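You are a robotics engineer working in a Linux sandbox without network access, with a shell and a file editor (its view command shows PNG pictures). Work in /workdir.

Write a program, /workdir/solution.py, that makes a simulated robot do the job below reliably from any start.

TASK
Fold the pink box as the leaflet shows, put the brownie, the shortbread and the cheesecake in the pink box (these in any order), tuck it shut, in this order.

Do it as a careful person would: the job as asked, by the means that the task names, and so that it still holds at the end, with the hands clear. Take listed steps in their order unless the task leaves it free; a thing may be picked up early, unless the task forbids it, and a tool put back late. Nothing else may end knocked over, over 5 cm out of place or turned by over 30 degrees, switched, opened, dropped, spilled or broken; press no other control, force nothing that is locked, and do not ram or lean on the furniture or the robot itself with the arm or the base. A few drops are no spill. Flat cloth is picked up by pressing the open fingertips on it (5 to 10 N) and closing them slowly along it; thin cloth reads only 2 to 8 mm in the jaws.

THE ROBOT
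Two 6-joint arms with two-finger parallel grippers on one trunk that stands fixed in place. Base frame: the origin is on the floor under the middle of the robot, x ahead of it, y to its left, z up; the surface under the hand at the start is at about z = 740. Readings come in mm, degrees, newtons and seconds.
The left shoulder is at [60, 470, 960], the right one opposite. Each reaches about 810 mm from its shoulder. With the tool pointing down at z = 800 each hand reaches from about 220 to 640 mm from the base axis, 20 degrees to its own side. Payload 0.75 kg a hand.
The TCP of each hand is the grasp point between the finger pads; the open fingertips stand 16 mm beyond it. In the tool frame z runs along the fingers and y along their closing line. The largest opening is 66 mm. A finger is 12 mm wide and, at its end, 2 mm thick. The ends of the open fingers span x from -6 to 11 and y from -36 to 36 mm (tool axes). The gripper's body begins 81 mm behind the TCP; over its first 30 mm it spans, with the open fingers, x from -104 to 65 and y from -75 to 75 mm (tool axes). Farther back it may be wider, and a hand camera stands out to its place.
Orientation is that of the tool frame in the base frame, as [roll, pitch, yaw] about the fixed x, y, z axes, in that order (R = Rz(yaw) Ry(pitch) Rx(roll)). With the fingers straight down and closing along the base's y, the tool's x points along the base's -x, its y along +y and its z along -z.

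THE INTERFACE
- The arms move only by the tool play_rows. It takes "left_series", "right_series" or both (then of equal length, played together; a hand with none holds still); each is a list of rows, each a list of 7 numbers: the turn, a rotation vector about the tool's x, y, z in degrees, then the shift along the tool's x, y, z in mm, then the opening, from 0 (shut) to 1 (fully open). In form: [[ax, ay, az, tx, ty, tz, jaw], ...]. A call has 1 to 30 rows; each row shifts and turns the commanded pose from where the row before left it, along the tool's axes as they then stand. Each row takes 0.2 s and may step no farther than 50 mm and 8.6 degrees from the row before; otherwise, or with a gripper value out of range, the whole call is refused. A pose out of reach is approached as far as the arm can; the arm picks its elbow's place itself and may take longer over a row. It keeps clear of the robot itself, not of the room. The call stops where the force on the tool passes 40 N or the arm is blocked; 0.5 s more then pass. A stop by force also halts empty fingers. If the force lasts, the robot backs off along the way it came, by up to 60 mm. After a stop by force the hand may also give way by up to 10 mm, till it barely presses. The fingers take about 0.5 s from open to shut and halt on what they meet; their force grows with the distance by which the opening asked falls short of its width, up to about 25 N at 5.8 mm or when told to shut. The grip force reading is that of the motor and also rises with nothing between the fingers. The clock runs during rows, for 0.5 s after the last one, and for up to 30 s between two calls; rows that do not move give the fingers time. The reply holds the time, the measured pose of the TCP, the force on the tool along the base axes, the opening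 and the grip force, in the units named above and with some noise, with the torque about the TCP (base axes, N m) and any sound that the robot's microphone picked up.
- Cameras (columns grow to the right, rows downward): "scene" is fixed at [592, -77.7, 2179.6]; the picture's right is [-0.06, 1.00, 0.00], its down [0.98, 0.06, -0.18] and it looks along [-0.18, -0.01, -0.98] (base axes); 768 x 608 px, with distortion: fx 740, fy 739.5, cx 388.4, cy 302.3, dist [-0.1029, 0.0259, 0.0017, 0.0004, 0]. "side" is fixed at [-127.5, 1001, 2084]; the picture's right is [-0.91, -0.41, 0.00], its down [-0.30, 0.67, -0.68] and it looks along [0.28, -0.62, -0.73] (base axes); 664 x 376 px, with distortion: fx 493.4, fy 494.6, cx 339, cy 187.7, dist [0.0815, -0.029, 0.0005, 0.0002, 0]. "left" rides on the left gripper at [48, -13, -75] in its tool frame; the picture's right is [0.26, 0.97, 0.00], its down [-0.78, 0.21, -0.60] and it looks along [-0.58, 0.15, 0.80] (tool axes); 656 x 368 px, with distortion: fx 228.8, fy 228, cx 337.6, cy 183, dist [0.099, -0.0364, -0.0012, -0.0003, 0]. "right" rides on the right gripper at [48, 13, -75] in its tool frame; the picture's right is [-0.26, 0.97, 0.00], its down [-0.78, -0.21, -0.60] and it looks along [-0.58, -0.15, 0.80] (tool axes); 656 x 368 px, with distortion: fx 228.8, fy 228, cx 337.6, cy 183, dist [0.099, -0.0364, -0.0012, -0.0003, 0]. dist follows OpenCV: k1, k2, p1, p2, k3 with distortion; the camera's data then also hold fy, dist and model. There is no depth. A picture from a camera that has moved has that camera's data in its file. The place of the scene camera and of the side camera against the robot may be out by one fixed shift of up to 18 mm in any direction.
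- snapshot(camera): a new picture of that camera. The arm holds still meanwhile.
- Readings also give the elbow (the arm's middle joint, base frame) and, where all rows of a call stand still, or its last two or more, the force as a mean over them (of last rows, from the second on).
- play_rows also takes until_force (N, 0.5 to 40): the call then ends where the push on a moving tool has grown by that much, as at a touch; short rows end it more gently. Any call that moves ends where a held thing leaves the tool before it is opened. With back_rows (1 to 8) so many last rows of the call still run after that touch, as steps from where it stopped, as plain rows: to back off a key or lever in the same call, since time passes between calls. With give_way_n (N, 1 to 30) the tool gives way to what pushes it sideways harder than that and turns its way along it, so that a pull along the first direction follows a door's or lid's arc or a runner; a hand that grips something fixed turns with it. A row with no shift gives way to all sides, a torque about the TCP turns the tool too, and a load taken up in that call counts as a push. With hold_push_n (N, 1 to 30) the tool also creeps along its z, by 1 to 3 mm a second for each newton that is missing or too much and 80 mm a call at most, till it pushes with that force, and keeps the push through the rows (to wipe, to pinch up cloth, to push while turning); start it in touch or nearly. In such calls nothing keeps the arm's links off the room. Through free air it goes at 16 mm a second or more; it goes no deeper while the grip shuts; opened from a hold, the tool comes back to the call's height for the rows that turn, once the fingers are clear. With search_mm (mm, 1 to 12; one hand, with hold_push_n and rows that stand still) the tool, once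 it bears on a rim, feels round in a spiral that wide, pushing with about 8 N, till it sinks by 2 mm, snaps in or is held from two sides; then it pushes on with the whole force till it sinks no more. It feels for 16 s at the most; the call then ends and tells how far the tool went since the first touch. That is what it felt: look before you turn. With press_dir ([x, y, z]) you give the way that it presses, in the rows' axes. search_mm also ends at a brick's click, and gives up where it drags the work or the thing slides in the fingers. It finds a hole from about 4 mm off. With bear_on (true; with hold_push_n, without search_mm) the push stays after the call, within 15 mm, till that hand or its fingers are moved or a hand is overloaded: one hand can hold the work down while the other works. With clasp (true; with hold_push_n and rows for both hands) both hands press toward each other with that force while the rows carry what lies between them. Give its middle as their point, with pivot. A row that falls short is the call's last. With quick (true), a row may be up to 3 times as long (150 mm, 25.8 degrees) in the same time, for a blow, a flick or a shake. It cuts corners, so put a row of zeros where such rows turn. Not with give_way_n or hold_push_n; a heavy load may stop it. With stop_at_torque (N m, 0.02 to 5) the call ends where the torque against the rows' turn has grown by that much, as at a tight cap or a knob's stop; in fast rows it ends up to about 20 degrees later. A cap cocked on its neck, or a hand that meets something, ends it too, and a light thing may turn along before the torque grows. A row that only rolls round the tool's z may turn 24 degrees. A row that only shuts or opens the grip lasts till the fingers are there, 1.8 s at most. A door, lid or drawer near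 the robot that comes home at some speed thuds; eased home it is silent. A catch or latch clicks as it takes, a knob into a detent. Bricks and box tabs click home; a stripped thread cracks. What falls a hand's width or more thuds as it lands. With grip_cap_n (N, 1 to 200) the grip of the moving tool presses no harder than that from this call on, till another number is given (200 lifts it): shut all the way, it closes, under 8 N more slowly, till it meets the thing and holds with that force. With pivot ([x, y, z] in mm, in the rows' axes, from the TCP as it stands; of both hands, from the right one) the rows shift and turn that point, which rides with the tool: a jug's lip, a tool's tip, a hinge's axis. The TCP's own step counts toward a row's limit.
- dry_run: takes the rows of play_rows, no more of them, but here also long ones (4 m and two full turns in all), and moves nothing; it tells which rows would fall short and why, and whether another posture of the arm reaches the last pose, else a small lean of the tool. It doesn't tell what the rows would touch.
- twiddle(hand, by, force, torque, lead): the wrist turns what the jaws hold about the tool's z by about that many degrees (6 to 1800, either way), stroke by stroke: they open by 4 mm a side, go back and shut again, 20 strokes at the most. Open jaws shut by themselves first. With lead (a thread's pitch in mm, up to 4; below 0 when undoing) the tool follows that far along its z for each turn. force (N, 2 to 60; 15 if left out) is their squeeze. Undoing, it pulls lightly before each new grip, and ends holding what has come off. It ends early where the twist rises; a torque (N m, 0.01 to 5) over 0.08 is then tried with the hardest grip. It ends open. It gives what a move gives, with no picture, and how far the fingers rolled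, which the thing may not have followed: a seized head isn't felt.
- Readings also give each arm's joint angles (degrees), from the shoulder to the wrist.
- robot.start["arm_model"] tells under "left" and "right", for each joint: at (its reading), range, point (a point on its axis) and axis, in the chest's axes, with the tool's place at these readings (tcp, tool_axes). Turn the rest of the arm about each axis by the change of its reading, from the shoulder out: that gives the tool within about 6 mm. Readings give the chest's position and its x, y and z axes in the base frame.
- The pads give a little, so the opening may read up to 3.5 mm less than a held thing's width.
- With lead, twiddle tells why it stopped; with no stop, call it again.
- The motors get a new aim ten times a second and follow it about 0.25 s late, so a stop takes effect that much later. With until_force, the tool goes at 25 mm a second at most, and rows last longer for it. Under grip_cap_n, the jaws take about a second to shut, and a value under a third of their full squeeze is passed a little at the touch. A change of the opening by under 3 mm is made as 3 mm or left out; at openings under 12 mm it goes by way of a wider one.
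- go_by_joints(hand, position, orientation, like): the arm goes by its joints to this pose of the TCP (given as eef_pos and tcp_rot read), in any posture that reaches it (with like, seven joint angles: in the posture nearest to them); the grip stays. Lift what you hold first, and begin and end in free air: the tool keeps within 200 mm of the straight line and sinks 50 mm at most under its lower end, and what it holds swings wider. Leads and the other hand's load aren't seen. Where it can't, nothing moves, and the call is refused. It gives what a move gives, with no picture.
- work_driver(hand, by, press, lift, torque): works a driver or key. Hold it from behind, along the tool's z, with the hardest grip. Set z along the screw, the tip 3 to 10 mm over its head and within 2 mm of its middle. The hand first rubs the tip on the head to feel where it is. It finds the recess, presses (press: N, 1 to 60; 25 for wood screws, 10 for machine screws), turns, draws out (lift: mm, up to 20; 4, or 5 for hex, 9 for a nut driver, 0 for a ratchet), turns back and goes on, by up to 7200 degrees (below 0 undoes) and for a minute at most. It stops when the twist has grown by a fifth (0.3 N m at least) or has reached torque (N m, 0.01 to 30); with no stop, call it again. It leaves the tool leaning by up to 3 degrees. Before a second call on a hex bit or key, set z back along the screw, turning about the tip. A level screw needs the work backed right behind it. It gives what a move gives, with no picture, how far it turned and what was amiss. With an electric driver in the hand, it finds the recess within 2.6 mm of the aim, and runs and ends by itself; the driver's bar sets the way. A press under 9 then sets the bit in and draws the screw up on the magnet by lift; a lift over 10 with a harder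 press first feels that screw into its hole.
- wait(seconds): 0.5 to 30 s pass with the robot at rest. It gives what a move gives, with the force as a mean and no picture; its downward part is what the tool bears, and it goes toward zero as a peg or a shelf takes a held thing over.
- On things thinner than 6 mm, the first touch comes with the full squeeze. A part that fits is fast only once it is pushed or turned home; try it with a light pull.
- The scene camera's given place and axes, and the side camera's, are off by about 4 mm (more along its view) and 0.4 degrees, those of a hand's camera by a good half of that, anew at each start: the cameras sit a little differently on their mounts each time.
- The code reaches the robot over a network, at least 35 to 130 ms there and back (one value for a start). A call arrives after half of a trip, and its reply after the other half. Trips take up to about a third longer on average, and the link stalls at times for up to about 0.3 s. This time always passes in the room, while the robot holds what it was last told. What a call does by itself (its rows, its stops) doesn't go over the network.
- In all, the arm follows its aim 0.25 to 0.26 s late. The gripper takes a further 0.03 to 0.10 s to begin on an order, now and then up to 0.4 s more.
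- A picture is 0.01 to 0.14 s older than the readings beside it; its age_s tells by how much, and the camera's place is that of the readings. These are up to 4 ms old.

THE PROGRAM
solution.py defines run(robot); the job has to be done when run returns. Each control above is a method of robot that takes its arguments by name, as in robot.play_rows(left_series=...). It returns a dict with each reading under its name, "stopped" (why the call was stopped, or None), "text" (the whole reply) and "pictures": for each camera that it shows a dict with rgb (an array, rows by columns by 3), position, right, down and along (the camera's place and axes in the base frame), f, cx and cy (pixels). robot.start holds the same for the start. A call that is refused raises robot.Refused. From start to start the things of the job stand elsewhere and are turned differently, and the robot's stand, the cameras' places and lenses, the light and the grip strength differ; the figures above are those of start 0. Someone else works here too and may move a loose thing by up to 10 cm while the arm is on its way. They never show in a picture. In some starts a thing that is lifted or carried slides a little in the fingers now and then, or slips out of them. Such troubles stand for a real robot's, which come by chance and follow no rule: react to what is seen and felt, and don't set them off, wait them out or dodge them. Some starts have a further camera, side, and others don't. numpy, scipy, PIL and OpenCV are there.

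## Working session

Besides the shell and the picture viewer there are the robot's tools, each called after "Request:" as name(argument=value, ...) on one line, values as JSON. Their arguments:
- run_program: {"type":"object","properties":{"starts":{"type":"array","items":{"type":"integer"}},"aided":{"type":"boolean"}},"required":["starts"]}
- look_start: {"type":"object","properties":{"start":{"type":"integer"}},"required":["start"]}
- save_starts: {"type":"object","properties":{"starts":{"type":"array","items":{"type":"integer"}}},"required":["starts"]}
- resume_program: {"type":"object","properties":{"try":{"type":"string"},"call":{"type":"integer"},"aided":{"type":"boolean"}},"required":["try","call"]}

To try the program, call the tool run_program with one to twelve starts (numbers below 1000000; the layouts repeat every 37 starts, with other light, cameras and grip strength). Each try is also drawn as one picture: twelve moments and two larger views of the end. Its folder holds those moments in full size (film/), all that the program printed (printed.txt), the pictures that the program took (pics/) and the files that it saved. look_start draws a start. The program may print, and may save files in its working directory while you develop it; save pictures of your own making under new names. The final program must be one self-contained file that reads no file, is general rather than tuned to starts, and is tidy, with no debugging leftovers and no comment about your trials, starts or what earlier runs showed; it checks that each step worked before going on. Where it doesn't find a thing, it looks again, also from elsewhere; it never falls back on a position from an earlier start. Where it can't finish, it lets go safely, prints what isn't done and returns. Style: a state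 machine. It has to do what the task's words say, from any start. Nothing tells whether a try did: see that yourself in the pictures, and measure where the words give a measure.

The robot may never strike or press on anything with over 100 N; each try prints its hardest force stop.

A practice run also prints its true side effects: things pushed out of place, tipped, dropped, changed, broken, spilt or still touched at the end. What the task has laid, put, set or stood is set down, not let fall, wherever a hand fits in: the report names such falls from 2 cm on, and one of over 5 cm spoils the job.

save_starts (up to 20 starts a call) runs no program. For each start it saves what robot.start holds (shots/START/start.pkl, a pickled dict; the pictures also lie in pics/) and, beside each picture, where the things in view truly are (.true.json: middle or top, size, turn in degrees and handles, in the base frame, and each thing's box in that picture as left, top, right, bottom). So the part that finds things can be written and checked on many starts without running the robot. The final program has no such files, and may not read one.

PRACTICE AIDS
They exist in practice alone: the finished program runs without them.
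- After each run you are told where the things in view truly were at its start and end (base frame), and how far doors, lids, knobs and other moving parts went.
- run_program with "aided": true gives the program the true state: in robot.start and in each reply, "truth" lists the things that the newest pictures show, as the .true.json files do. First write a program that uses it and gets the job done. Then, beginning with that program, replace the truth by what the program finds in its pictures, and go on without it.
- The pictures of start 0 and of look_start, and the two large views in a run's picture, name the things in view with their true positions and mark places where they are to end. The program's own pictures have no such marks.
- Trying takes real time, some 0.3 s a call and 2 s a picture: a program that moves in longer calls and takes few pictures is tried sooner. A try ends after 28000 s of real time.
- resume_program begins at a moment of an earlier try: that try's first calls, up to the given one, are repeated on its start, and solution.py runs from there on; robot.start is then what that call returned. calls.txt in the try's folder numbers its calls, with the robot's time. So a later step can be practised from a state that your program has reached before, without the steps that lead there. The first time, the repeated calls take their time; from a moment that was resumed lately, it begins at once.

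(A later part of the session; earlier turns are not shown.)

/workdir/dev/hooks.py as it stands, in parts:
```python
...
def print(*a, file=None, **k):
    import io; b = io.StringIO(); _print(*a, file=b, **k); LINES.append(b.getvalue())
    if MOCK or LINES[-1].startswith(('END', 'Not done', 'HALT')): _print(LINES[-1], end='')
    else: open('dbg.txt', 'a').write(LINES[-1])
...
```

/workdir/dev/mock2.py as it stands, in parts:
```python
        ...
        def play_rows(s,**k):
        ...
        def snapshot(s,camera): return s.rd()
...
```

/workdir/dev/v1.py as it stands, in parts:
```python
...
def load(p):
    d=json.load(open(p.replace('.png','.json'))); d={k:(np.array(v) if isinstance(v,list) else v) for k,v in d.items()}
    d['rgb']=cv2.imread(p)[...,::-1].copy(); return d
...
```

```bash
cd /workdir && ls runs/122_start715/pics | grep png | sort -n | awk -F_ '$1>=930 && $1<=1060' | tr '\n' ' '; echo; sed -n 880,990p runs/122_start715/calls.txt | cut -c1-200 | tr '\n' ';'
```

```text
938_left.png 941_left.png 943_left.png 945_left.png 948_left.png 950_left.png 952_left.png 958_left.png 971_left.png 974_left.png 976_left.png 978_left.png 982_left.png 984_left.png 986_left.png 992_left.png 1003_left.png 1006_left.png 1018_left.png 1021_left.png 1023_left.png 1025_scene.png 1027_left.png 1029_left.png 1031_left.png 1033_left.png 1035_left.png 1037_left.png 1039_left.png 1042_left.png 1044_left.png 1046_scene.png 1048_left.png 1050_left.png 1052_left.png 1054_left.png 1056_left.png 1058_left.png 1060_left.png 
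880 2380.2 s play_rows;881 2380.4 s snapshot;882 2387.1 s play_rows;883 2387.2 s snapshot;884 2389.9 s play_rows;885 2390.1 s snapshot;886 2393.6 s play_rows;887 2394.6 s play_rows;888 2395.7 s play_rows;889 2396.7 s play_rows;890 2397.8 s play_rows;891 2397.9 s snapshot;892 2400.1 s play_rows;893 2405.7 s play_rows;894 2412.4 s play_rows;895 2419.0 s play_rows;896 2420.1 s play_rows;897 2421.1 s play_rows;898 2422.2 s play_rows;899 2423.2 s play_rows;900 2425.4 s play_rows;901 2427.1 s play_rows;902 2428.9 s play_rows;903 2433.2 s play_rows;904 2433.4 s snapshot;905 2440.1 s play_rows;906 2441.9 s play_rows;907 2442.1 s snapshot;908 2448.8 s play_rows;909 2448.9 s snapshot;910 2452.1 s play_rows;911 2452.3 s snapshot;912 2459.0 s play_rows;913 2460.8 s play_rows;914 2461.0 s snapshot;915 2467.6 s play_rows;916 2467.7 s snapshot;917 2470.0 s play_rows;918 2470.2 s snapshot;919 2475.7 s play_rows;920 2476.7 s play_rows;921 2477.8 s play_rows;922 2478.8 s play_rows;923 2479.8 s play_rows;924 2480.0 s snapshot;925 2482.0 s play_rows;926 2487.6 s play_rows;927 2495.4 s play_rows;928 2496.2 s play_rows;929 2497.1 s play_rows;930 2498.1 s play_rows;931 2499.2 s play_rows;932 2500.2 s play_rows;933 2501.2 s play_rows;934 2503.7 s play_rows;935 2503.8 s snapshot;936 2510.6 s play_rows;937 2512.4 s play_rows;938 2512.5 s snapshot;939 2516.8 s play_rows;940 2517.8 s play_rows;941 2518.9 s play_rows;942 2519.9 s play_rows;943 2520.9 s play_rows;944 2523.6 s play_rows;945 2526.0 s play_rows;946 2526.9 s play_rows;947 2529.4 s play_rows;948 2536.1 s play_rows;949 2538.7 s play_rows;950 2538.9 s snapshot;951 2545.6 s play_rows;952 2547.4 s play_rows;953 2547.5 s snapshot;954 2554.0 s play_rows;955 2554.2 s snapshot;956 2558.4 s play_rows;957 2558.5 s snapshot;958 2563.2 s play_rows;959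 2563.4 s snapshot;960 2566.6 s play_rows;961 2566.7 s snapshot;962 2569.1 s play_rows;963 2569.3 s snapshot;964 2574.7 s play_rows;965 2574.8 s snapshot;966 2577.8 s play_rows;967 2577.9 s snapshot;968 2583.0 s play_rows;969 2583.1 s snapshot;970 2588.5 s play_rows;971 2588.6 s snapshot;972 2595.3 s play_rows;973 2597.2 s play_rows;974 2597.3 s snapshot;975 2605.1 s play_rows;976 2605.2 s snapshot;977 2609.4 s play_rows;978 2609.6 s snapshot;979 2614.2 s play_rows;980 2614.3 s snapshot;981 2617.5 s play_rows;982 2617.7 s snapshot;983 2620.1 s play_rows;984 2620.2 s snapshot;985 2625.6 s play_rows;986 2625.7 s snapshot;987 2628.7 s play_rows;988 2628.9 s snapshot;989 2633.9 s play_rows;990 2634.0 s snapshot;
```

```bash
cd /workdir && python3 - <<'E'
import cv2, numpy as np, glob, os
d='runs/122_start715/pics/'
names=['974_left','976_left','978_left','982_left','984_left','986_left','992_left','1003_left','1006_left','1018_left','1021_left','1023_left']
ims=[]
for n in names:
    im=cv2.imread(d+n+'.png'); im=cv2.resize(im,(620,348)); cv2.putText(im,n,(5,20),0,.7,(255,255,255),2); ims.append(im)
cv2.imwrite('/tmp/m.png',np.vstack([np.hstack(ims[i:i+3]) for i in range(0,12,3)]))
E
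```

```text
(no output)
```

View /tmp/m.png

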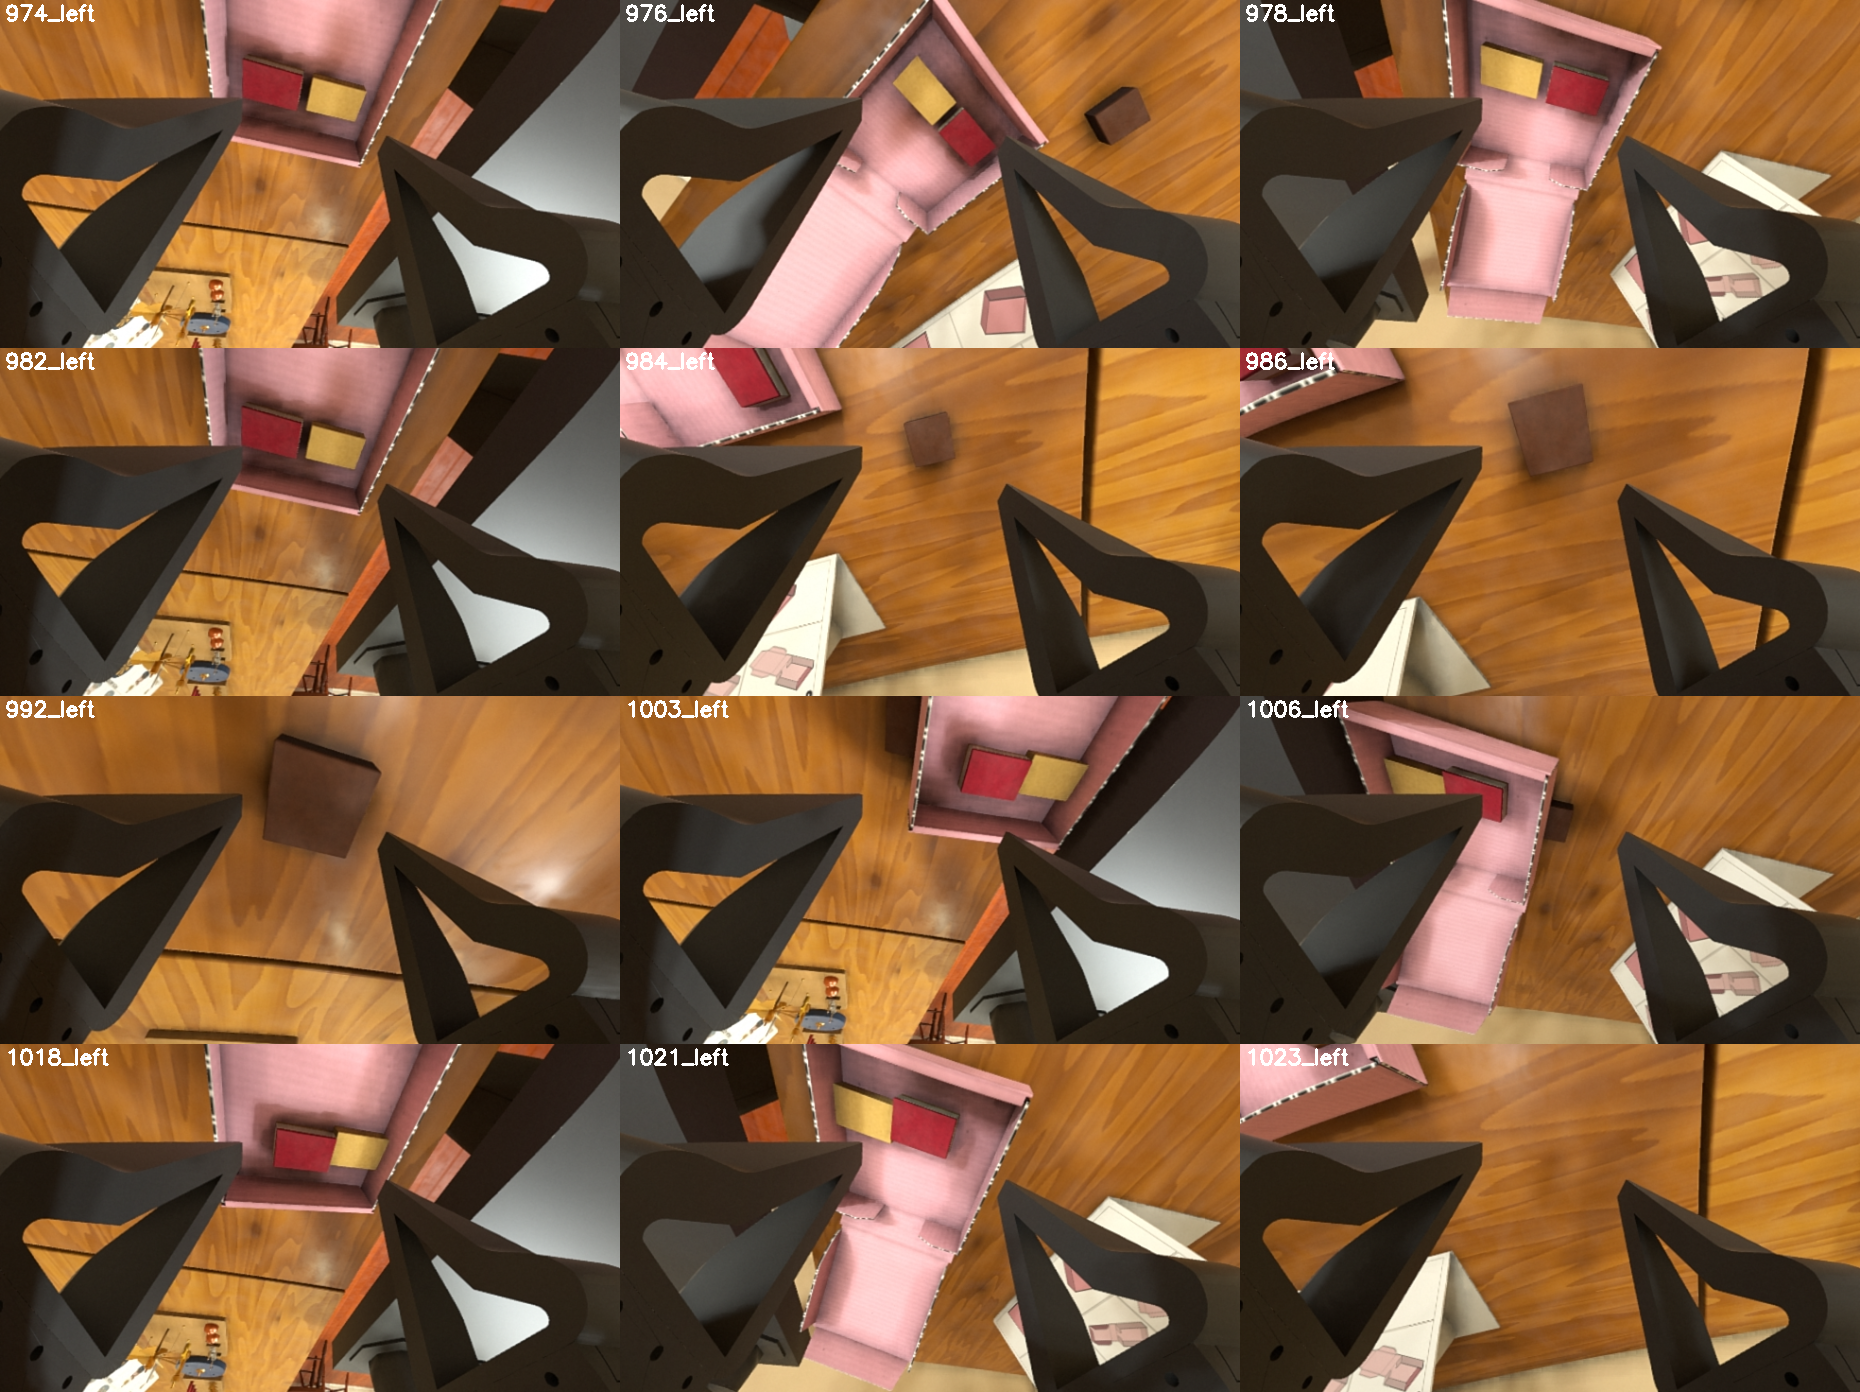

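```bash
cd /workdir && cat src/b_arm.py | sed -n 95,260p; cat > solution.py <<'E'
import numpy as np
def run(robot):
    s = robot.start
    print(s['text'][:1500])
    for t in s.get('truth', []):
        print(t)
    for cam in ('left', 'scene'):
        r = robot.snapshot(camera=cam)
        for t in r.get('truth', []):
            if any(k in str(t)[:60] for k in ('brownie', "'pink box'")):
                print(cam, t)
E
```

```text
            return None
        bend, crank = np.arccos(c), np.arctan2(UPPER[0], UPPER[2])
        lift = np.arctan2(norm(wrist[:2]), wrist[2]) - np.arctan2(FORE * np.sin(bend), upper + FORE * np.cos(bend))
        q1, q2, q3 = heading(wrist), np.degrees(lift - crank), np.degrees(bend + crank)
        W = (Rz(q1) @ Ry(q2 + q3)).T @ T[:3, :3]
        q5 = np.degrees(np.arccos(np.clip(W[2, 2], -1, 1)))
        return np.array([self.side * q1, q2, q3, self.side * heading(W[:2, 2]), q5,
                         self.side * heading([-W[2, 0], W[2, 1]])])

    def room(self, T):
        """Degrees to the nearest joint limit or singular posture; negative where T is out of reach."""
        q = self.ik(T)
        if q is None:
            return -30.
        q = q - self.offset
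        return min((q - Q_MIN).min(), (Q_MAX - q).min(), (q[2] - 20) / 2, q[4] - 8, 130 - abs(q[3]))

    def swing(self, A, B, step=6):
        """Poses from A to B with the joints turning evenly."""
        q0, q1 = self.ik(A), self.ik(B)
        if q0 is None or q1 is None:
            raise Trouble('the %s arm cannot reach that far' % self.name)
        return [self.fk(q0 + t * (q1 - q0)) for t in sweep(0, 1, step / (abs(q1 - q0).max() + 1))[1:]]

    def jacobian(self, q):
        """Motion of the hand (m, rad) per radian of each joint."""
        T = self.fk(q)
        nudged = [self.fk(q + .01 * joint) for joint in np.eye(6)]
        return np.stack([np.r_[np.degrees(N[:3, 3] - T[:3, 3]) / 1000, rotvec(N[:3, :3] @ T[:3, :3].T)] / .01
                         for N in nudged], 1)

    def wind_up(self, q, force, lead):
        """Degrees by which the soft joints' aims must run ahead for the fingertips to press with this force."""
        if not np.any(force):
            return np.zeros(6)
        J = self.jacobian(q)
        firm = np.clip((-force[2] - 8) / 10, 0, 1)
        from_lead = np.linalg.solve(J.T, STIFFNESS * np.radians(lead))[2]
        return np.degrees(J[:3].T @ (force * (1, 1, self.gain) - firm * from_lead * Z) / STIFFNESS)

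    def aims(self, way, step, turn):
        """The motors' aims along a way, in short steps. Each joint's aim leads by its dead band as it moves."""
        last, lead, q_last, aims = self.aim.point, self.aim.lead, self.ik(self.goal), []
        for point in map(as_point, way):
            gap, force = last.gap if point.gap is None else point.gap, np.array(point.force, float)
            change = point.pose - last.pose
            far = max(norm(change[:3, 3]), norm(change[:3, 3] - TIP * change[:3, 2]), norm(force - last.force))
            rows = max(far / step, norm(rotvec(last.pose[:3, :3].T @ point.pose[:3, :3])) / turn, .5)
            for t in sweep(0, 1, 1.0001 / rows)[1:]:
                at = Point(between(last.pose, point.pose, t), last.gap + t * (gap - last.gap),
                           last.force + t * (force - last.force))
                q = self.ik(at.pose)
                if q is None or (q - self.offset > Q_MAX - 1).any() or (q - self.offset < Q_MIN + 1).any():
                    raise Trouble('the %s arm cannot reach that far' % self.name)
                if q_last is not None:
                    lead = np.clip(lead + 4 * (q - q_last), -FRICTION, FRICTION)
                motors = q - self.offset + self.bias + lead + self.wind_up(q, at.force, lead)
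                aims.append(Aim(self.fk(motors), at, lead))
                q_last = q
            last = Point(point.pose, gap, force)
        return aims

    def correction(self):
        """An aim that takes up what the joints still miss their goal by."""
        wanted = self.ik(self.goal) - self.offset
        miss, lead = wanted - self.q, self.aim.lead
        lagging = (miss * lead > 0) & (abs(lead) > .8 * FRICTION)
        self.bias = self.bias + np.where(lagging, .6, .25) * np.clip(miss, -1, 1)
        lead = np.where(abs(miss) > .07, .85 * np.sign(miss) * FRICTION, .7 * lead)
        return Aim(self.fk(wanted + self.bias + lead), self.aim.point, lead)

    def halt(self):
        """After a stop the robot aims at about the pose that it reads."""
        self.aim, self.halted = Aim(self.reading, Point(self.pose, self.aim.point.gap), np.zeros(6)), True

    def resume(self):
        """At rest in free air, the readings tell what the robot has aimed at since a stop."""
        if self.halted:
            _, point, lead = self.aim
            self.aim, self.halted = Aim(self.fk(self.q + self.bias + lead), Point(self.pose, point.gap), lead), False


class Rig:
    """Moves the arms through true hand poses (base frame) and takes pictures."""

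    def __init__(self, robot):
        self.robot = robot
        self.left, self.right = self.arms = Arm('left', robot.start), Arm('right', robot.start)
        self.clicks = 0

    def other(self, arm):
        return self.left if arm is self.right else self.right

    def take(self, reply):
        for arm in self.arms:
            arm.read(reply)
        heard = re.search(r'heard:(.*)', reply['text'])
        self.clicks += heard.group(1).count('click') if heard else 0
        return reply

    def wait(self, seconds):
        self.take(self.robot.wait(seconds=seconds))

    def view(self, arm=None):
        """A picture from this arm's hand, or from the scene camera."""
        name = arm.name if arm else 'scene'
        return View(self.robot.snapshot(camera=name)['pictures'][name], arm)

    @staticmethod
    def row(A, B):
        step = inv(A @ frame(-TIP * Z)) @ B @ frame(-TIP * Z)
        return np.r_[rotvec(step[:3, :3]), step[:3, 3]]

    def play(self, plans, **options):
        """Sends each arm's aims as rows. A call that ends only because a grip changed is taken up again."""
        count = max(map(len, plans.values()))
        todo = [{arm: plan[min(i, len(plan) - 1)] for arm, plan in plans.items()} for i in range(count)]
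        while todo:
            series, done = {arm.name + '_series': [] for arm in plans}, [0]
            while len(done) <= 30 and done[-1] < len(todo):
                aims = todo[done[-1]]
                steps = np.array([self.row(arm.aim.motors, aim.motors) for arm, aim in aims.items()])
                parts = max(1, np.ceil(np.max(norm(steps.reshape(-1, 2, 3), axis=2) / (8.4, 48))))
                for arm, aim in aims.items():
                    motors = between(arm.aim.motors, aim.motors, 1 / parts)
                    opening = np.clip(aim.point.gap / WIDE, 0, 1)
                    series[arm.name + '_series'].append(np.r_[self.row(arm.aim.motors, motors), opening].tolist())
                    arm.aim = aim._replace(motors=motors)
                done.append(done[-1] + int(parts == 1))
            stopped = self.take(self.robot.play_rows(**series, **options))['stopped']
            if stopped:
                self.take_up(stopped, plans)
                row = re.search(r'row (\d+)', stopped)
                todo = todo[min(done[int(row.group(1)) if row else -1], len(todo) - 1):]
            else:
                todo = todo[done[-1]:]

    def take_up(self, stopped, moving):
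        """Any stop makes both arms aim at where they stand, so a hand that holds the work down must press anew."""
        standing = {arm: [arm.aim] for arm in self.arms if arm not in moving}
        for arm in self.arms:
            arm.aim = arm.aim._replace(motors=arm.reading)
        if 'left the tool' not in stopped:
            for arm in moving:
                arm.halt()
            raise Trouble(stopped.split(';')[0])
        if standing:
            self.play(standing)

    def move(self, ways, step=40., turn=7., rest=0, grip=None):
        """Each arm follows its way, by at most `step` and `turn` a row, and then stands for `rest` rows."""
        plans = {arm: arm.aims(list(way) + list(way[-1:]) * rest, step, turn) for arm, way in ways.items()}
        self.play(plans, **({} if grip is None else {'grip_cap_n': grip}))

    def bear(self, arm):
        """Makes up, or takes off, what the hand's downward push is out by."""
        meant = -arm.aim.point.force[2]
        for _ in range(3):
            if abs(meant - arm.push) > 2.5:
                arm.gain = np.clip(arm.gain + .9 * (meant - arm.push) / meant, .6, 1.9)
                self.move({arm: [arm.aim.point]}, rest=2)

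    def settle(self, arm, within=1.):
        for _ in range(4):
            if norm((arm.goal - arm.pose)[:3, 3]) > within:
                self.play({arm: [arm.correction()] * 2})
```

Request:
resume_program(try="122_start715", call=927, aided=true)

```text
start 715: the program ran to its end; ended at 2496 s after 2 calls; force stops 0; side effects: treat box right side is still touched; picture: runs/123_start715/film.png
truly, at the start (base frame, mm): pink box middle [339.0, -192.0, 741.0], turned -179.0 degrees; brownie middle [465.0, 46.0, 751.0], turned -111.0 degrees; pink box inside top [339.0, -194.0, 743.0], turned -179.0 degrees; shortbread middle [286.0, 167.0, 749.0], turned 174.0 degrees; cheesecake middle [300.0, 61.0, 751.0], turned 176.0 degrees; pink box inner wall middle [336.0, -13.0, 741.0], turned to 0.0 degrees (shut 90.0, open 0.0); pink box wall top middle [337.0, -41.0, 741.0], turned to -0.0 degrees (shut 90.0, open 0.0); pink box front wall middle [337.0, -70.0, 741.0], turned to -0.0 degrees (shut 90.0, open 0.0); pink box left front ear middle [454.0, -68.0, 741.0], turned to -0.0 degrees (shut 90.0, open 0.0); pink box right side middle [222.0, -194.0, 741.0], turned to 0.0 degrees (shut 90.0, open 0.0); pink box right front ear middle [220.0, -72.0, 741.0], turned to -0.0 degrees (shut 90.0, open 0.0); pink box left side middle [456.0, -190.0, 741.0], turned to 0.0 degrees (shut 90.0, open 0.0); pink box back wall middle [341.0, -315.0, 741.0], turned to -0.0 degrees (shut 90.0, open 0.0); pink box right back ear middle [224.0, -316.0, 741.0], turned to 0.0 degrees (shut 90.0, open 0.0); pink box left back ear middle [458.0, -312.0, 741.0], turned to 0.0 degrees (shut 90.0, open 0.0); pink box lid middle [343.0, -432.0, 741.0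], turned to 0.0 degrees (shut 90.0, open 0.0)
truly, at the end (base frame, mm): pink box middle [267.0, -22.0, 741.0], turned -180.0 degrees; brownie middle [387.0, 0.0, 751.0], turned -89.0 degrees; pink box inside top [267.0, -24.0, 743.0], turned -180.0 degrees; shortbread middle [228.0, 9.0, 752.0], turned 0.0 degrees; cheesecake middle [304.0, 10.0, 754.0], turned 0.0 degrees; pink box left side middle [358.0, -22.0, 767.0], turned to 91.5 degrees (shut 90.0, open 0.0); pink box left front ear middle [328.0, 71.0, 766.0], turned to 89.6 degrees (shut 90.0, open 0.0); pink box inner wall middle [267.0, 67.0, 768.0], turned to 92.3 degrees (shut 90.0, open 0.0); pink box wall top middle [267.0, 71.0, 793.0], turned to 86.9 degrees (shut 90.0, open 0.0); pink box left back ear middle [329.0, -116.0, 766.0], turned to 88.6 degrees (shut 90.0, open 0.0); pink box front wall middle [267.0, 74.0, 767.0], turned to 89.5 degrees (shut 90.0, open 0.0); pink box back wall middle [267.0, -141.0, 755.0], turned to 32.7 degrees (shut 90.0, open 0.0); pink box right front ear middle [205.0, 71.0, 767.0], turned to 89.6 degrees (shut 90.0, open 0.0); pink box right side middle [176.0, -22.0, 767.0], turned to 90.1 degrees (shut 90.0, open 0.0); pink box right back ear middle [204.0, -116.0, 767.0], turned to 88.8 degrees (shut 90.0, open 0.0); pink box lid flap middle [267.0, -317.0, 885.0], turned to 62.6 degrees (shut 90.0, open 0.0)
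truly, parts that move: pink box inner wall turns from 90 (shut) to 0 (open) degrees: 0 at the start, 0 to 125.2 on the way, 92.3 at the end; pink box wall top turns from 90 (shut) to 0 (open) degrees: -0 at the start, -0 to 93.9 on the way, 86.9 at the end; pink box front wall turns from 90 (shut) to 0 (open) degrees: -0 at the start, -0.2 to 91.5 on the way, 89.5 at the end; pink box left front ear turns from 90 (shut) to 0 (open) degrees: -0 at the start, -5.4 to 141.1 on the way, 89.6 at the end; pink box right side turns from 90 (shut) to 0 (open) degrees: 0 at the start, 0 to 134.3 on the way, 90.1 at the end; pink box right front ear turns from 90 (shut) to 0 (open) degrees: -0 at the start, -0.9 to 141.3 on the way, 89.6 at the end; pink box left side turns from 90 (shut) to 0 (open) degrees: 0 at the start, 0 to 138.2 on the way, 91.5 at the end; pink box back wall turns from 90 (shut) to 0 (open) degrees: -0 at the start, -1 to 88.7 on the way, 32.7 at the end
.0, 755.0]], 'moves': 'turns', 'axis': [-0.03, 0.0, 1.0], 'pivot': [358.0, 71.0, 768.0], 'now': 89.6, 'shut_open': [90.0, 0.0]}
{'name': 'pink box inner wall', 'centre': [267.0, 67.0, 768.0], 'handles': [[267.0, 67.0, 751.0]], 'moves': 'turns', 'axis': [1.0, 0.0, 0.0], 'pivot': [267.0, 68.0, 793.0], 'now': 92.3, 'shut_open': [90.0, 0.0]}
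{'name': 'pink box wall top', 'centre': [267.0, 71.0, 793.0], 'moves': 'turns', 'axis': [1.0, 0.0, 0.0], 'pivot': [267.0, 75.0, 792.0], 'now': 86.9, 'shut_open': [90.0, 0.0]}
{'name': 'pink box left back ear', 'centre': [329.0, -116.0, 766.0], 'handles': [[308.0, -117.0, 755.0]], 'moves': 'turns', 'axis': [0.03, 0.0, -1.0], 'pivot': [358.0, -115.0, 768.0], 'now': 88.6, 'shut_open': [90.0, 0.0]}
{'name': 'pink box front wall', 'centre': [267.0, 74.0, 767.0], 'moves': 'turns', 'axis': [1.0, 0.0, 0.0], 'pivot': [267.0, 74.0, 741.0], 'now': 89.5, 'shut_open': [90.0, 0.0]}
{'name': 'pink box back wall', 'centre': [267.0, -141.0, 755.0], 'moves': 'turns', 'axis': [-1.0, 0.0, 0.0], 'pivot': [267.0, -119.0, 741.0], 'now': 32.7, 'shut_open': [90.0, 0.0]}
{'name': 'pink box right front ear', 'centre': [205.0, 71.0, 767.0], 'handles': [[227.0, 71.0, 763.0]], 'moves': 'turns', 'axis': [0.0, 0.0, -1.0], 'pivot': [175.0, 71.0, 768.0], 'now': 89.6, 'shut_open': [90.0, 0.0]}
{'name': 'pink box right side', 'centre': [176.0, -22.0, 767.0], 'moves': 'turns', 'axis': [0.0, 1.0, 0.0], 'pivot': [175.0, -22.0, 741.0], 'now': 90.1, 'shut_open': [90.0, 0.0]}
{'name': 'pink box right back ear', 'centre': [204.0, -116.0, 767.0], 'handles': [[226.0, -117.0, 763.0]], 'moves': 'turns', 'axis': [0.0, 0.0, 1.0], 'pivot': [176.0, -116.0, 768.0], 'now': 88.8, 'shut_open': [90.0, 0.0]}
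{'name': 'pink box lid flap', 'centre': [267.0, -317.0, 885.0], 'handles': [[267.0, -316.0, 899.0]], 'moves': 'turns', 'axis': [-1.0, 0.0, 0.0], 'pivot': [267.0, -319.0, 864.0], 'now': 62.6, 'shut_open': [90.0, 0.0]}
left {'name': 'pink box', 'centre': [267.0, -22.0, 741.0], 'size': [183.0, 193.0, 3.0], 'yaw': -180.0, 'tilt': 0, 'foot_top_z': [740.0, 743.0]}
left {'name': 'brownie', 'centre': [387.0, 0.0, 751.0], 'size': [50.0, 50.0, 22.0], 'yaw': -89.0, 'tilt': 0, 'foot_top_z': [740.0, 762.0]}
scene {'name': 'pink box', 'centre': [267.0, -22.0, 741.0], 'size': [183.0, 193.0, 3.0], 'yaw': -180.0, 'tilt': 0, 'foot_top_z': [740.0, 743.0]}
scene {'name': 'brownie', 'centre': [387.0, 0.0, 751.0], 'size': [50.0, 50.0, 22.0], 'yaw': -89.0, 'tilt': 0, 'foot_top_z': [740.0, 762.0]}
```

```bash
cd /workdir && cp /tmp/final_c.py solution.py; head -c 1800 runs/123_start715/printed.txt; echo; ls runs/123_start715/pics; tail -8 runs/123_start715/calls.txt; python3 - <<'E'
import cv2, numpy as np, glob
fs=sorted(glob.glob('/workdir/runs/123_start715/pics/*.png'))
print(fs)
ims=[cv2.imread(f) for f in fs[-4:]]
H=max(i.shape[0] for i in ims)
cv2.imwrite('/tmp/m.png',np.hstack([cv2.copyMakeBorder(i,0,H-i.shape[0],0,0,0) for i in ims[-2:]]))
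E
```

```text
time_s: 2495.4
left_eef_pos: [373.3, -5.0, 786.2]
left_tcp_rot: [-175.7, 0.5, -91.3]
left_force: [-1.7, 1.4, -0.9]
left_ft_torque: [0.05, -0.04, 0.02]
left_grip_width: 10.1
left_gripper_force: 0.1
left_joint angles: [57.9, 54.7, 0.0, 54.6, -4.1, 68.7, 148.0]
left_elbow: [208.0, 233.1, 1085.0]
right_eef_pos: [278.4, -484.5, 1017.3]
right_tcp_rot: [-178.5, -0.9, 178.3]
right_force: [0.1, 0.0, -0.5]
right_ft_torque: [-0.02, -0.01, -0.03]
right_grip_width: 65.8
right_gripper_force: 0.0
right_joint angles: [-2.4, -25.5, 0.0, 123.1, -1.5, 83.4, -0.5]
right_elbow: [-15.0, -466.9, 1256.0]
left joints allow a turn about the tool's z of: [320.0, -20.0]
chest position: [0.1, -0.1, 960.1]
chest axes: [[1.0, 0.0, 0.0], [0.0, 1.0, 0.0], [0.0, 0.0, 1.0]]
stopped in row 27 (left hand): the held thing left the tool; the commanded pose is now the measured one
{'name': 'pink box', 'centre': [267.0, -22.0, 741.0], 'size': [183.0, 193.0, 3.0], 'yaw': -180.0, 'tilt': 0, 'foot_top_z': [740.0, 743.0]}
{'name': 'brownie', 'centre': [387.0, 0.0, 751.0], 'size': [50.0, 50.0, 22.0], 'yaw': -89.0, 'tilt': 0, 'foot_top_z': [740.0, 762.0]}
{'name': 'pink box inside', 'top': [267.0, -24.0, 743.0], 'size': [156.0, 156.0], 'yaw': -180.0}
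{'name': 'shortbread', 'centre': [228.0, 9.0, 752.0], 'size': [65.0, 40.0, 19.0], 'yaw': 0.0, 'tilt': 0, 'foot_top_z': [743.0, 762.0]}
{'name': 'cheesecake', 'centre': [304.0, 10.0, 754.0], 'size': [65.0, 42.0, 23.0], 'yaw': 0.0, 'tilt': 0, 'foot_top_z': [743.0, 766.0]}
{'name': 'pink box left side', 'centre': [358.0, -22.0, 767.0], 'moves': 'turns', 'axis': [0.0, -1.0, 0.0], 'pivot': [358.0, -22.0, 741.0], 'now': 91.5, 'shut_open': [90.0, 0.0]}
{'name': 'pink box left front ear', 'centre': [328.0, 71.0, 766.0], 'handles': [[306.0, 71.0, 755.0]], 'moves': 'turns', 'axis
997_left.json
997_left.png
998_scene.json
998_scene.png
922 2478.8 s play_rows
923 2479.8 s play_rows
924 2480.0 s snapshot
925 2482.0 s play_rows
926 2487.6 s play_rows
927 2495.4 s play_rows
928 2495.5 s snapshot
929 2495.7 s snapshot
['/workdir/runs/123_start715/pics/997_left.png', '/workdir/runs/123_start715/pics/998_scene.png']
```

View /tmp/m.png

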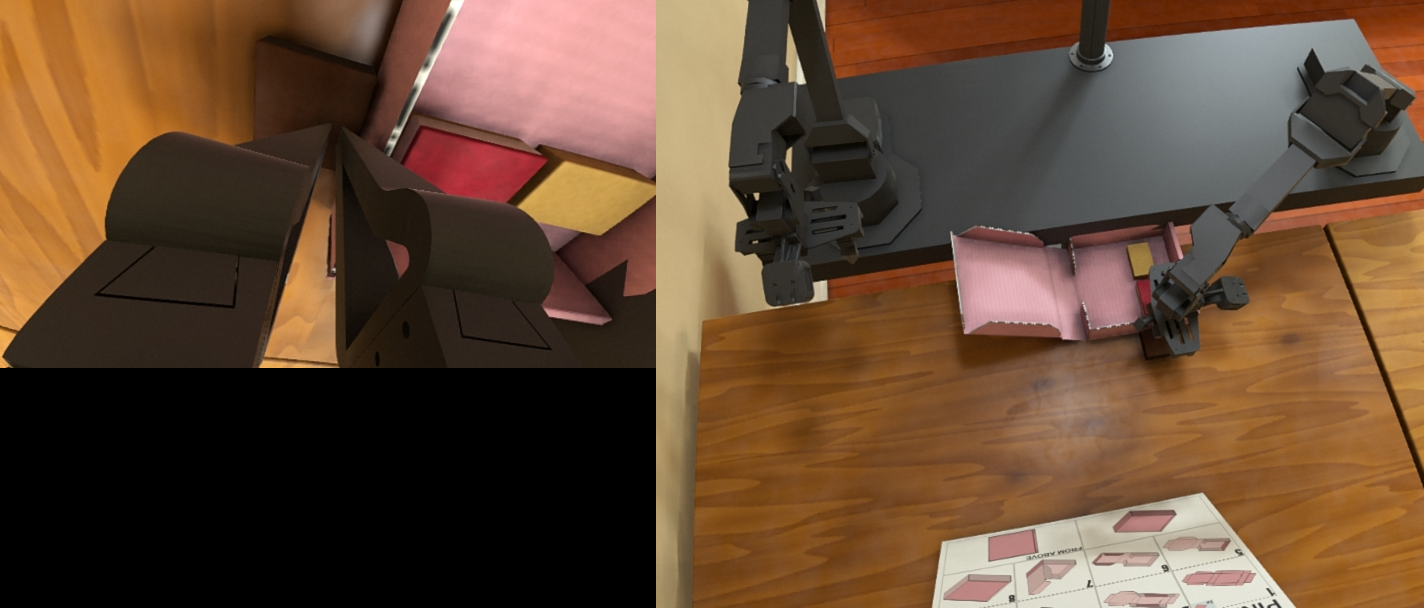

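```bash
cd /workdir && cat > /tmp/probe.py <<'E'
import numpy as np
def show(r, tag):
    print(tag, r['time_s'], r['left_eef_pos'], r['left_grip_width'], r['stopped'], [(t['name'], t['centre'], t.get('yaw')) for t in r.get('truth', []) if t['name'] in ('brownie', 'pink box')])
def run(robot):
    s = robot.start
    show(s, 'start')
    show(robot.snapshot(camera='scene'), 'scene')
    from scipy.spatial.transform import Rotation as Ro
    R = Ro.from_euler('xyz', s['left_tcp_rot'], degrees=True).as_matrix()
    def go(d, n):
        v = R.T @ np.array(d, float) / n
        show(robot.play_rows(left_series=[[0, 0, 0, *v, 0]] * n), 'go')
        show(robot.snapshot(camera='scene'), 'scene')
    go((0, 0, 80), 4)
    p = np.array(s['left_eef_pos'])
    d = np.array([373, -5, p[2]]) - p
    for k in range(6):
        go(d / 6, 3)
        robot.snapshot(camera='left')
E
cp /tmp/probe.py solution.py; grep -l "moved meanwhile" runs/*/printed.txt | head -30; ls runs/120_start*/ | head -20; python3 - <<'E'
import pickle,glob
f=sorted(glob.glob('/workdir/runs/120_start*/dyn.pkl'))[0]
d=pickle.load(open(f,'rb')); print(type(d),len(d)); print(d[500])
E
```

```text
runs/120_start500/:
calls.txt
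ck_100.pkl
ck_1001.pkl
ck_1025.pkl
ck_1033.pkl
ck_1059.pkl
ck_1067.pkl
ck_1092.pkl
ck_1139.pkl
ck_1153.pkl
ck_120.pkl
ck_127.pkl
ck_143.pkl
ck_166.pkl
ck_186.pkl
ck_208.pkl
ck_226.pkl
ck_232.pkl
ck_246.pkl
<class 'list'> 917
{'n': 643, 't': 1512.8, 'truth': {'pink box': {'name': 'pink box', 'centre': [325.0, -12.0, 742.0], 'size': [183.0, 193.0, 3.0], 'yaw': 178.0, 'tilt': 0, 'foot_top_z': [740.0, 743.0]}, 'brownie': {'name': 'brownie', 'centre': [337.0, 291.0, 751.0], 'size': [50.0, 50.0, 22.0], 'yaw': -124.0, 'tilt': 0, 'foot_top_z': [740.0, 762.0]}, 'pink box inside': {'name': 'pink box inside', 'top': [325.0, -13.0, 743.0], 'size': [156.0, 156.0], 'yaw': 178.0}, 'shortbread': {'name': 'shortbread', 'centre': [436.0, 242.0, 749.0], 'size': [65.0, 40.0, 19.0], 'yaw': -33.0, 'tilt': 0, 'foot_top_z': [740.0, 759.0]}, 'cheesecake': {'name': 'cheesecake', 'centre': [550.0, 225.0, 751.0], 'size': [65.0, 42.0, 23.0], 'yaw': 126.0, 'tilt': 0, 'foot_top_z': [740.0, 763.0]}, 'pink box left lid wing': {'name': 'pink box left lid wing', 'centre': [421.0, -258.0, 751.0], 'handles': [[434.0, -270.0, 758.0]], 'moves': 'turns', 'axis': [-0.04, -1.0, 0.0], 'pivot': [403.0, -254.0, 741.0], 'now': 27.7, 'shut_open': [90.0, 0.0]}, 'pink box lid': {'name': 'pink box lid', 'centre': [316.0, -251.0, 741.0], 'moves': 'turns', 'axis': [-1.0, 0.04, 0.0], 'pivot': [320.0, -159.0, 741.0], 'now': 0.0, 'shut_open': [90.0, 0.0]}, 'pink box left back ear': {'name': 'pink box left back ear', 'centre': [385.0, -111.0, 767.0], 'handles': [[363.0, -114.0, 757.0]], 'moves': 'turns', 'axis': [-0.01, 0.0, -1.0], 'pivot': [413.0, -108.0, 768.0], 'now': 81.5, 'shut_open': [90.0, 0.0]}, 'pink box lid flap': {'name': 'pink box lid flap', 'centre': [312.0, -363.0, 742.0], 'handles': [[312.0, -377.0, 742.0]], 'moves':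 'turns', 'axis': [-1.0, 0.04, 0.0], 'pivot': [313.0, -342.0, 741.0], 'now': 0.3, 'shut_open': [90.0, 0.0]}, 'pink box back wall': {'name': 'pink box back wall', 'centre': [320.0, -134.0, 742.0], 'moves': 'turns', 'axis': [-1.0, 0.04, 0.0], 'pivot': [321.0, -108.0, 742.0], 'now': -0.0, 'shut_open': [90.0, 0.0]}, 'pink box right lid wing': {'name': 'pink box right lid wing', 'centre': [209.0, -250.0, 742.0], 'handles': [[194.0, -261.0, 742.0]], 'moves': 'turns', 'axis': [0.04, 1.0, 0.0], 'pivot': [229.0, -248.0, 741.0], 'now': 0.4, 'shut_open': [90.0, 0.0]}, 'pink box right back ear': {'name': 'pink box right back ear', 'centre': [258.0, -108.0, 767.0], 'handles': [[279.0, -113.0, 763.0]], 'moves': 'turns', 'axis': [0.0, 0.0, 1.0], 'pivot': [230.0, -101.0, 768.0], 'now': 78.7, 'shut_open': [90.0, 0.0]}, 'pink box left side': {'name': 'pink box left side', 'centre': [416.0, -15.0, 767.0], 'moves': 'turns', 'axis': [-0.04, -1.0, 0.0], 'pivot': [416.0, -15.0, 742.0], 'now': 89.6, 'shut_open': [90.0, 0.0]}, 'box leaflet': {'name': 'box leaflet', 'centre': [693.0, -111.0, 873.0], 'size': [420.0, 193.0, 265.0], 'yaw': -97.0, 'tilt': 0, 'foot_top_z': [740.0, 1005.0]}, 'pink box right side': {'name': 'pink box right side', 'centre': [233.0, -8.0, 767.0], 'moves': 'turns', 'axis': [0.04, 1.0, 0.0], 'pivot': [233.0, -8.0, 742.0], 'now': 89.8, 'shut_open': [90.0, 0.0]}, 'pink box left front ear': {'name': 'pink box left front ear', 'centre': [391.0, 80.0, 767.0], 'handles': [[368.0, 81.0, 757.0]], 'moves': 'turns', 'axis': [0.01, 0.0, 1.0], 'pivot': [420.0, 78.0, 768.0], 'now': 89.6, 'shut_open': [90.0, 0.0]}}, 'arms': {'left': {'goal': array([[  -1.  ,    0.  ,    0.  ,  284.15],
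       [   0.  ,    1.  ,    0.  ,  480.  ],
       [   0.  ,    0.  ,   -1.  , 1000.  ],
       [   0.  ,    0.  ,    0.  ,    1.  ]]), 'force': array([0., 0., 0.]), 'gap': np.float64(66.0), 'motors': array([[-9.98375072e-01, -5.67392209e-02, -5.27986936e-03,
         2.78483965e+02],
       [-5.67436625e-02,  9.98388538e-01,  6.95145242e-04,
         4.80823747e+02],
       [ 5.23191905e-03,  9.93614805e-04, -9.99985820e-01,
         1.00151785e+03],
       [ 0.00000000e+00,  0.00000000e+00,  0.00000000e+00,
         1.00000000e+00]]), 'lead': array([-0.22, -0.6 ,  0.48, -0.2 , -0.2 ,  0.2 ]), 'bias': array([-0.2396901 , -0.17683902, -0.07383775,  0.03369192,  0.29900853,
        0.06722687]), 'offset': array([-0.23171135,  0.16254558, -0.00373824, -0.1114208 , -0.73070448,
       -2.76453186]), 'pos': [275.5, 478.4, 1015.7], 'rot': [-179.7, 0.0, -176.6], 'F': [-0.6, -0.5, 0.0], 'w': 65.5, 'gf': 0.1}, 'right': {'goal': array([[-3.46908753e-02, -8.83898072e-01, -4.66391189e-01,
         4.42228631e+02],
       [-9.99398090e-01,  3.06816654e-02,  1.61892630e-02,
        -2.53417080e+02],
       [ 0.00000000e+00,  4.66672083e-01, -8.84430420e-01,
         7.62746757e+02],
       [ 0.00000000e+00,  0.00000000e+00,  0.00000000e+00,
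         1.00000000e+00]]), 'force': array([0., 0., 0.]), 'gap': np.float64(33.2), 'motors': array([[-3.40578564e-02, -8.85141198e-01, -4.64074479e-01,
         4.41848787e+02],
       [-9.98260087e-01,  5.24921064e-02, -2.68584629e-02,
        -2.65076850e+02],
       [ 4.81337790e-02,  4.62352288e-01, -8.85388898e-01,
         7.71525968e+02],
       [ 0.00000000e+00,  0.00000000e+00,  0.00000000e+00,
         1.00000000e+00]]), 'lead': array([-0.187, -0.51 ,  0.408,  0.17 , -0.119, -0.17 ]), 'bias': array([-0.20030671, -0.93520407,  0.31416192, -1.06106434, -0.04035078,
        0.79894647]), 'offset': array([-0.1893754 , -0.12938636,  0.03460363,  1.57214131, -1.53561512,
       -0.7439123 ]), 'pos': [444.4, -259.8, 773.9], 'rot': [150.7, -2.6, -91.6], 'F': [4.2, 0.8, -3.1], 'w': 34.0, 'gf': 0.0}}}
```

Request:
resume_program(try="122_start715", call=926, aided=true)

```text
start 715: the program crashed; ended at 2488 s after 1 calls; force stops 0; side effects: brownie is still touched; picture: runs/124_start715/film.png
truly, at the start (base frame, mm): pink box middle [339.0, -192.0, 741.0], turned -179.0 degrees; brownie middle [465.0, 46.0, 751.0], turned -111.0 degrees; pink box inside top [339.0, -194.0, 743.0], turned -179.0 degrees; shortbread middle [286.0, 167.0, 749.0], turned 174.0 degrees; cheesecake middle [300.0, 61.0, 751.0], turned 176.0 degrees; pink box inner wall middle [336.0, -13.0, 741.0], turned to 0.0 degrees (shut 90.0, open 0.0); pink box wall top middle [337.0, -41.0, 741.0], turned to -0.0 degrees (shut 90.0, open 0.0); pink box front wall middle [337.0, -70.0, 741.0], turned to -0.0 degrees (shut 90.0, open 0.0); pink box left front ear middle [454.0, -68.0, 741.0], turned to -0.0 degrees (shut 90.0, open 0.0); pink box right side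 middle [222.0, -194.0, 741.0], turned to 0.0 degrees (shut 90.0, open 0.0); pink box right front ear middle [220.0, -72.0, 741.0], turned to -0.0 degrees (shut 90.0, open 0.0); pink box left side middle [456.0, -190.0, 741.0], turned to 0.0 degrees (shut 90.0, open 0.0); pink box back wall middle [341.0, -315.0, 741.0], turned to -0.0 degrees (shut 90.0, open 0.0); pink box right back ear middle [224.0, -316.0, 741.0], turned to 0.0 degrees (shut 90.0, open 0.0); pink box left back ear middle [458.0, -312.0, 741.0], turned to 0.0 degrees (shut 90.0, open 0.0); pink box lid middle [343.0, -432.0, 741.0], turned to 0.0 degrees (shut 90.0, open 0.0)
truly, at the end (base frame, mm): pink box middle [373.0, 23.0, 741.0], turned 180.0 degrees; brownie middle [524.0, 207.0, 751.0], turned -93.0 degrees; pink box inside top [373.0, 22.0, 743.0], turned 180.0 degrees; shortbread middle [334.0, 55.0, 752.0], turned -1.0 degrees; cheesecake middle [410.0, 55.0, 754.0], turned -1.0 degrees; pink box left front ear middle [437.0, 116.0, 767.0], turned to 89.6 degrees (shut 90.0, open 0.0); pink box front wall middle [374.0, 120.0, 767.0], turned to 89.4 degrees (shut 90.0, open 0.0); pink box inner wall middle [374.0, 113.0, 768.0], turned to 92.1 degrees (shut 90.0, open 0.0); pink box wall top middle [374.0, 117.0, 793.0], turned to 87.1 degrees (shut 90.0, open 0.0); pink box left side middle [465.0, 23.0, 767.0], turned to 89.3 degrees (shut 90.0, open 0.0); pink box right front ear middle [311.0, 117.0, 768.0], turned to 89.6 degrees (shut 90.0, open 0.0); pink box lid flap middle [371.0, -271.0, 886.0], turned to 62.6 degrees (shut 90.0, open 0.0); pink box left back ear middle [436.0, -71.0, 767.0], turned to 88.7 degrees (shut 90.0, open 0.0); pink box right side middle [281.0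, 24.0, 767.0], turned to 89.0 degrees (shut 90.0, open 0.0); pink box back wall middle [372.0, -95.0, 755.0], turned to 32.9 degrees (shut 90.0, open 0.0); pink box right lid wing middle [286.0, -186.0, 836.0], turned to 93.4 degrees (shut 90.0, open 0.0)
truly, parts that move: pink box inner wall turns from 90 (shut) to 0 (open) degrees: 0 at the start, 0 to 125.2 on the way, 92.1 at the end; pink box wall top turns from 90 (shut) to 0 (open) degrees: -0 at the start, -0 to 93.9 on the way, 87.1 at the end; pink box front wall turns from 90 (shut) to 0 (open) degrees: -0 at the start, -0.2 to 91.5 on the way, 89.4 at the end; pink box left front ear turns from 90 (shut) to 0 (open) degrees: -0 at the start, -5.4 to 141.1 on the way, 89.6 at the end; pink box right side turns from 90 (shut) to 0 (open) degrees: 0 at the start, 0 to 134.3 on the way, 89 at the end; pink box right front ear turns from 90 (shut) to 0 (open) degrees: -0 at the start, -0.9 to 141.3 on the way, 89.6 at the end; pink box left side turns from 90 (shut) to 0 (open) degrees: 0 at the start, 0 to 138.2 on the way, 89.3 at the end; pink box back wall turns from 90 (shut) to 0 (open) degrees: -0 at the start, -1 to 88.7 on the way, 32.9 at the end
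start 2487.6 [524.6, 207.2, 755.0] 47.7 None [('pink box', [373.0, 23.0, 741.0], 180.0), ('brownie', [524.0, 207.0, 751.0], -93.0)]
Traceback (most recent call last):
  File "solution.py", line 7, in run
    show(robot.snapshot(camera='scene'), 'scene')
    ~~~~^^^^^^^^^^^^^^^^^^^^^^^^^^^^^^^^^^^^^^^^^
  File "solution.py", line 3, in show
    print(tag, r['time_s'], r['left_eef_pos'], r['left_grip_width'], r['stopped'], [(t['name'], t['centre'], t.get('yaw')) for t in r.get('truth', []) if t['name'] in ('brownie', 'pink box')])
               ~^^^^^^^^^^
KeyError: 'time_s'
```

```bash
cd /workdir && cp /tmp/final_c.py solution.py; cat runs/124_start715/printed.txt
```

```text
start 2487.6 [524.6, 207.2, 755.0] 47.7 None [('pink box', [373.0, 23.0, 741.0], 180.0), ('brownie', [524.0, 207.0, 751.0], -93.0)]
Traceback (most recent call last):
  File "solution.py", line 7, in run
    show(robot.snapshot(camera='scene'), 'scene')
    ~~~~^^^^^^^^^^^^^^^^^^^^^^^^^^^^^^^^^^^^^^^^^
  File "solution.py", line 3, in show
    print(tag, r['time_s'], r['left_eef_pos'], r['left_grip_width'], r['stopped'], [(t['name'], t['centre'], t.get('yaw')) for t in r.get('truth', []) if t['name'] in ('brownie', 'pink box')])
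               ~^^^^^^^^^^
KeyError: 'time_s'
```

```bash
cd /workdir && sed -i "s/r\['time_s'\], r\['left_eef_pos'\], r\['left_grip_width'\], r\['stopped'\]/r.get('time_s'), r.get('left_eef_pos'), r.get('left_grip_width'), r.get('stopped')/" /tmp/probe.py && cp /tmp/probe.py solution.py
```

```text
(no output)
```

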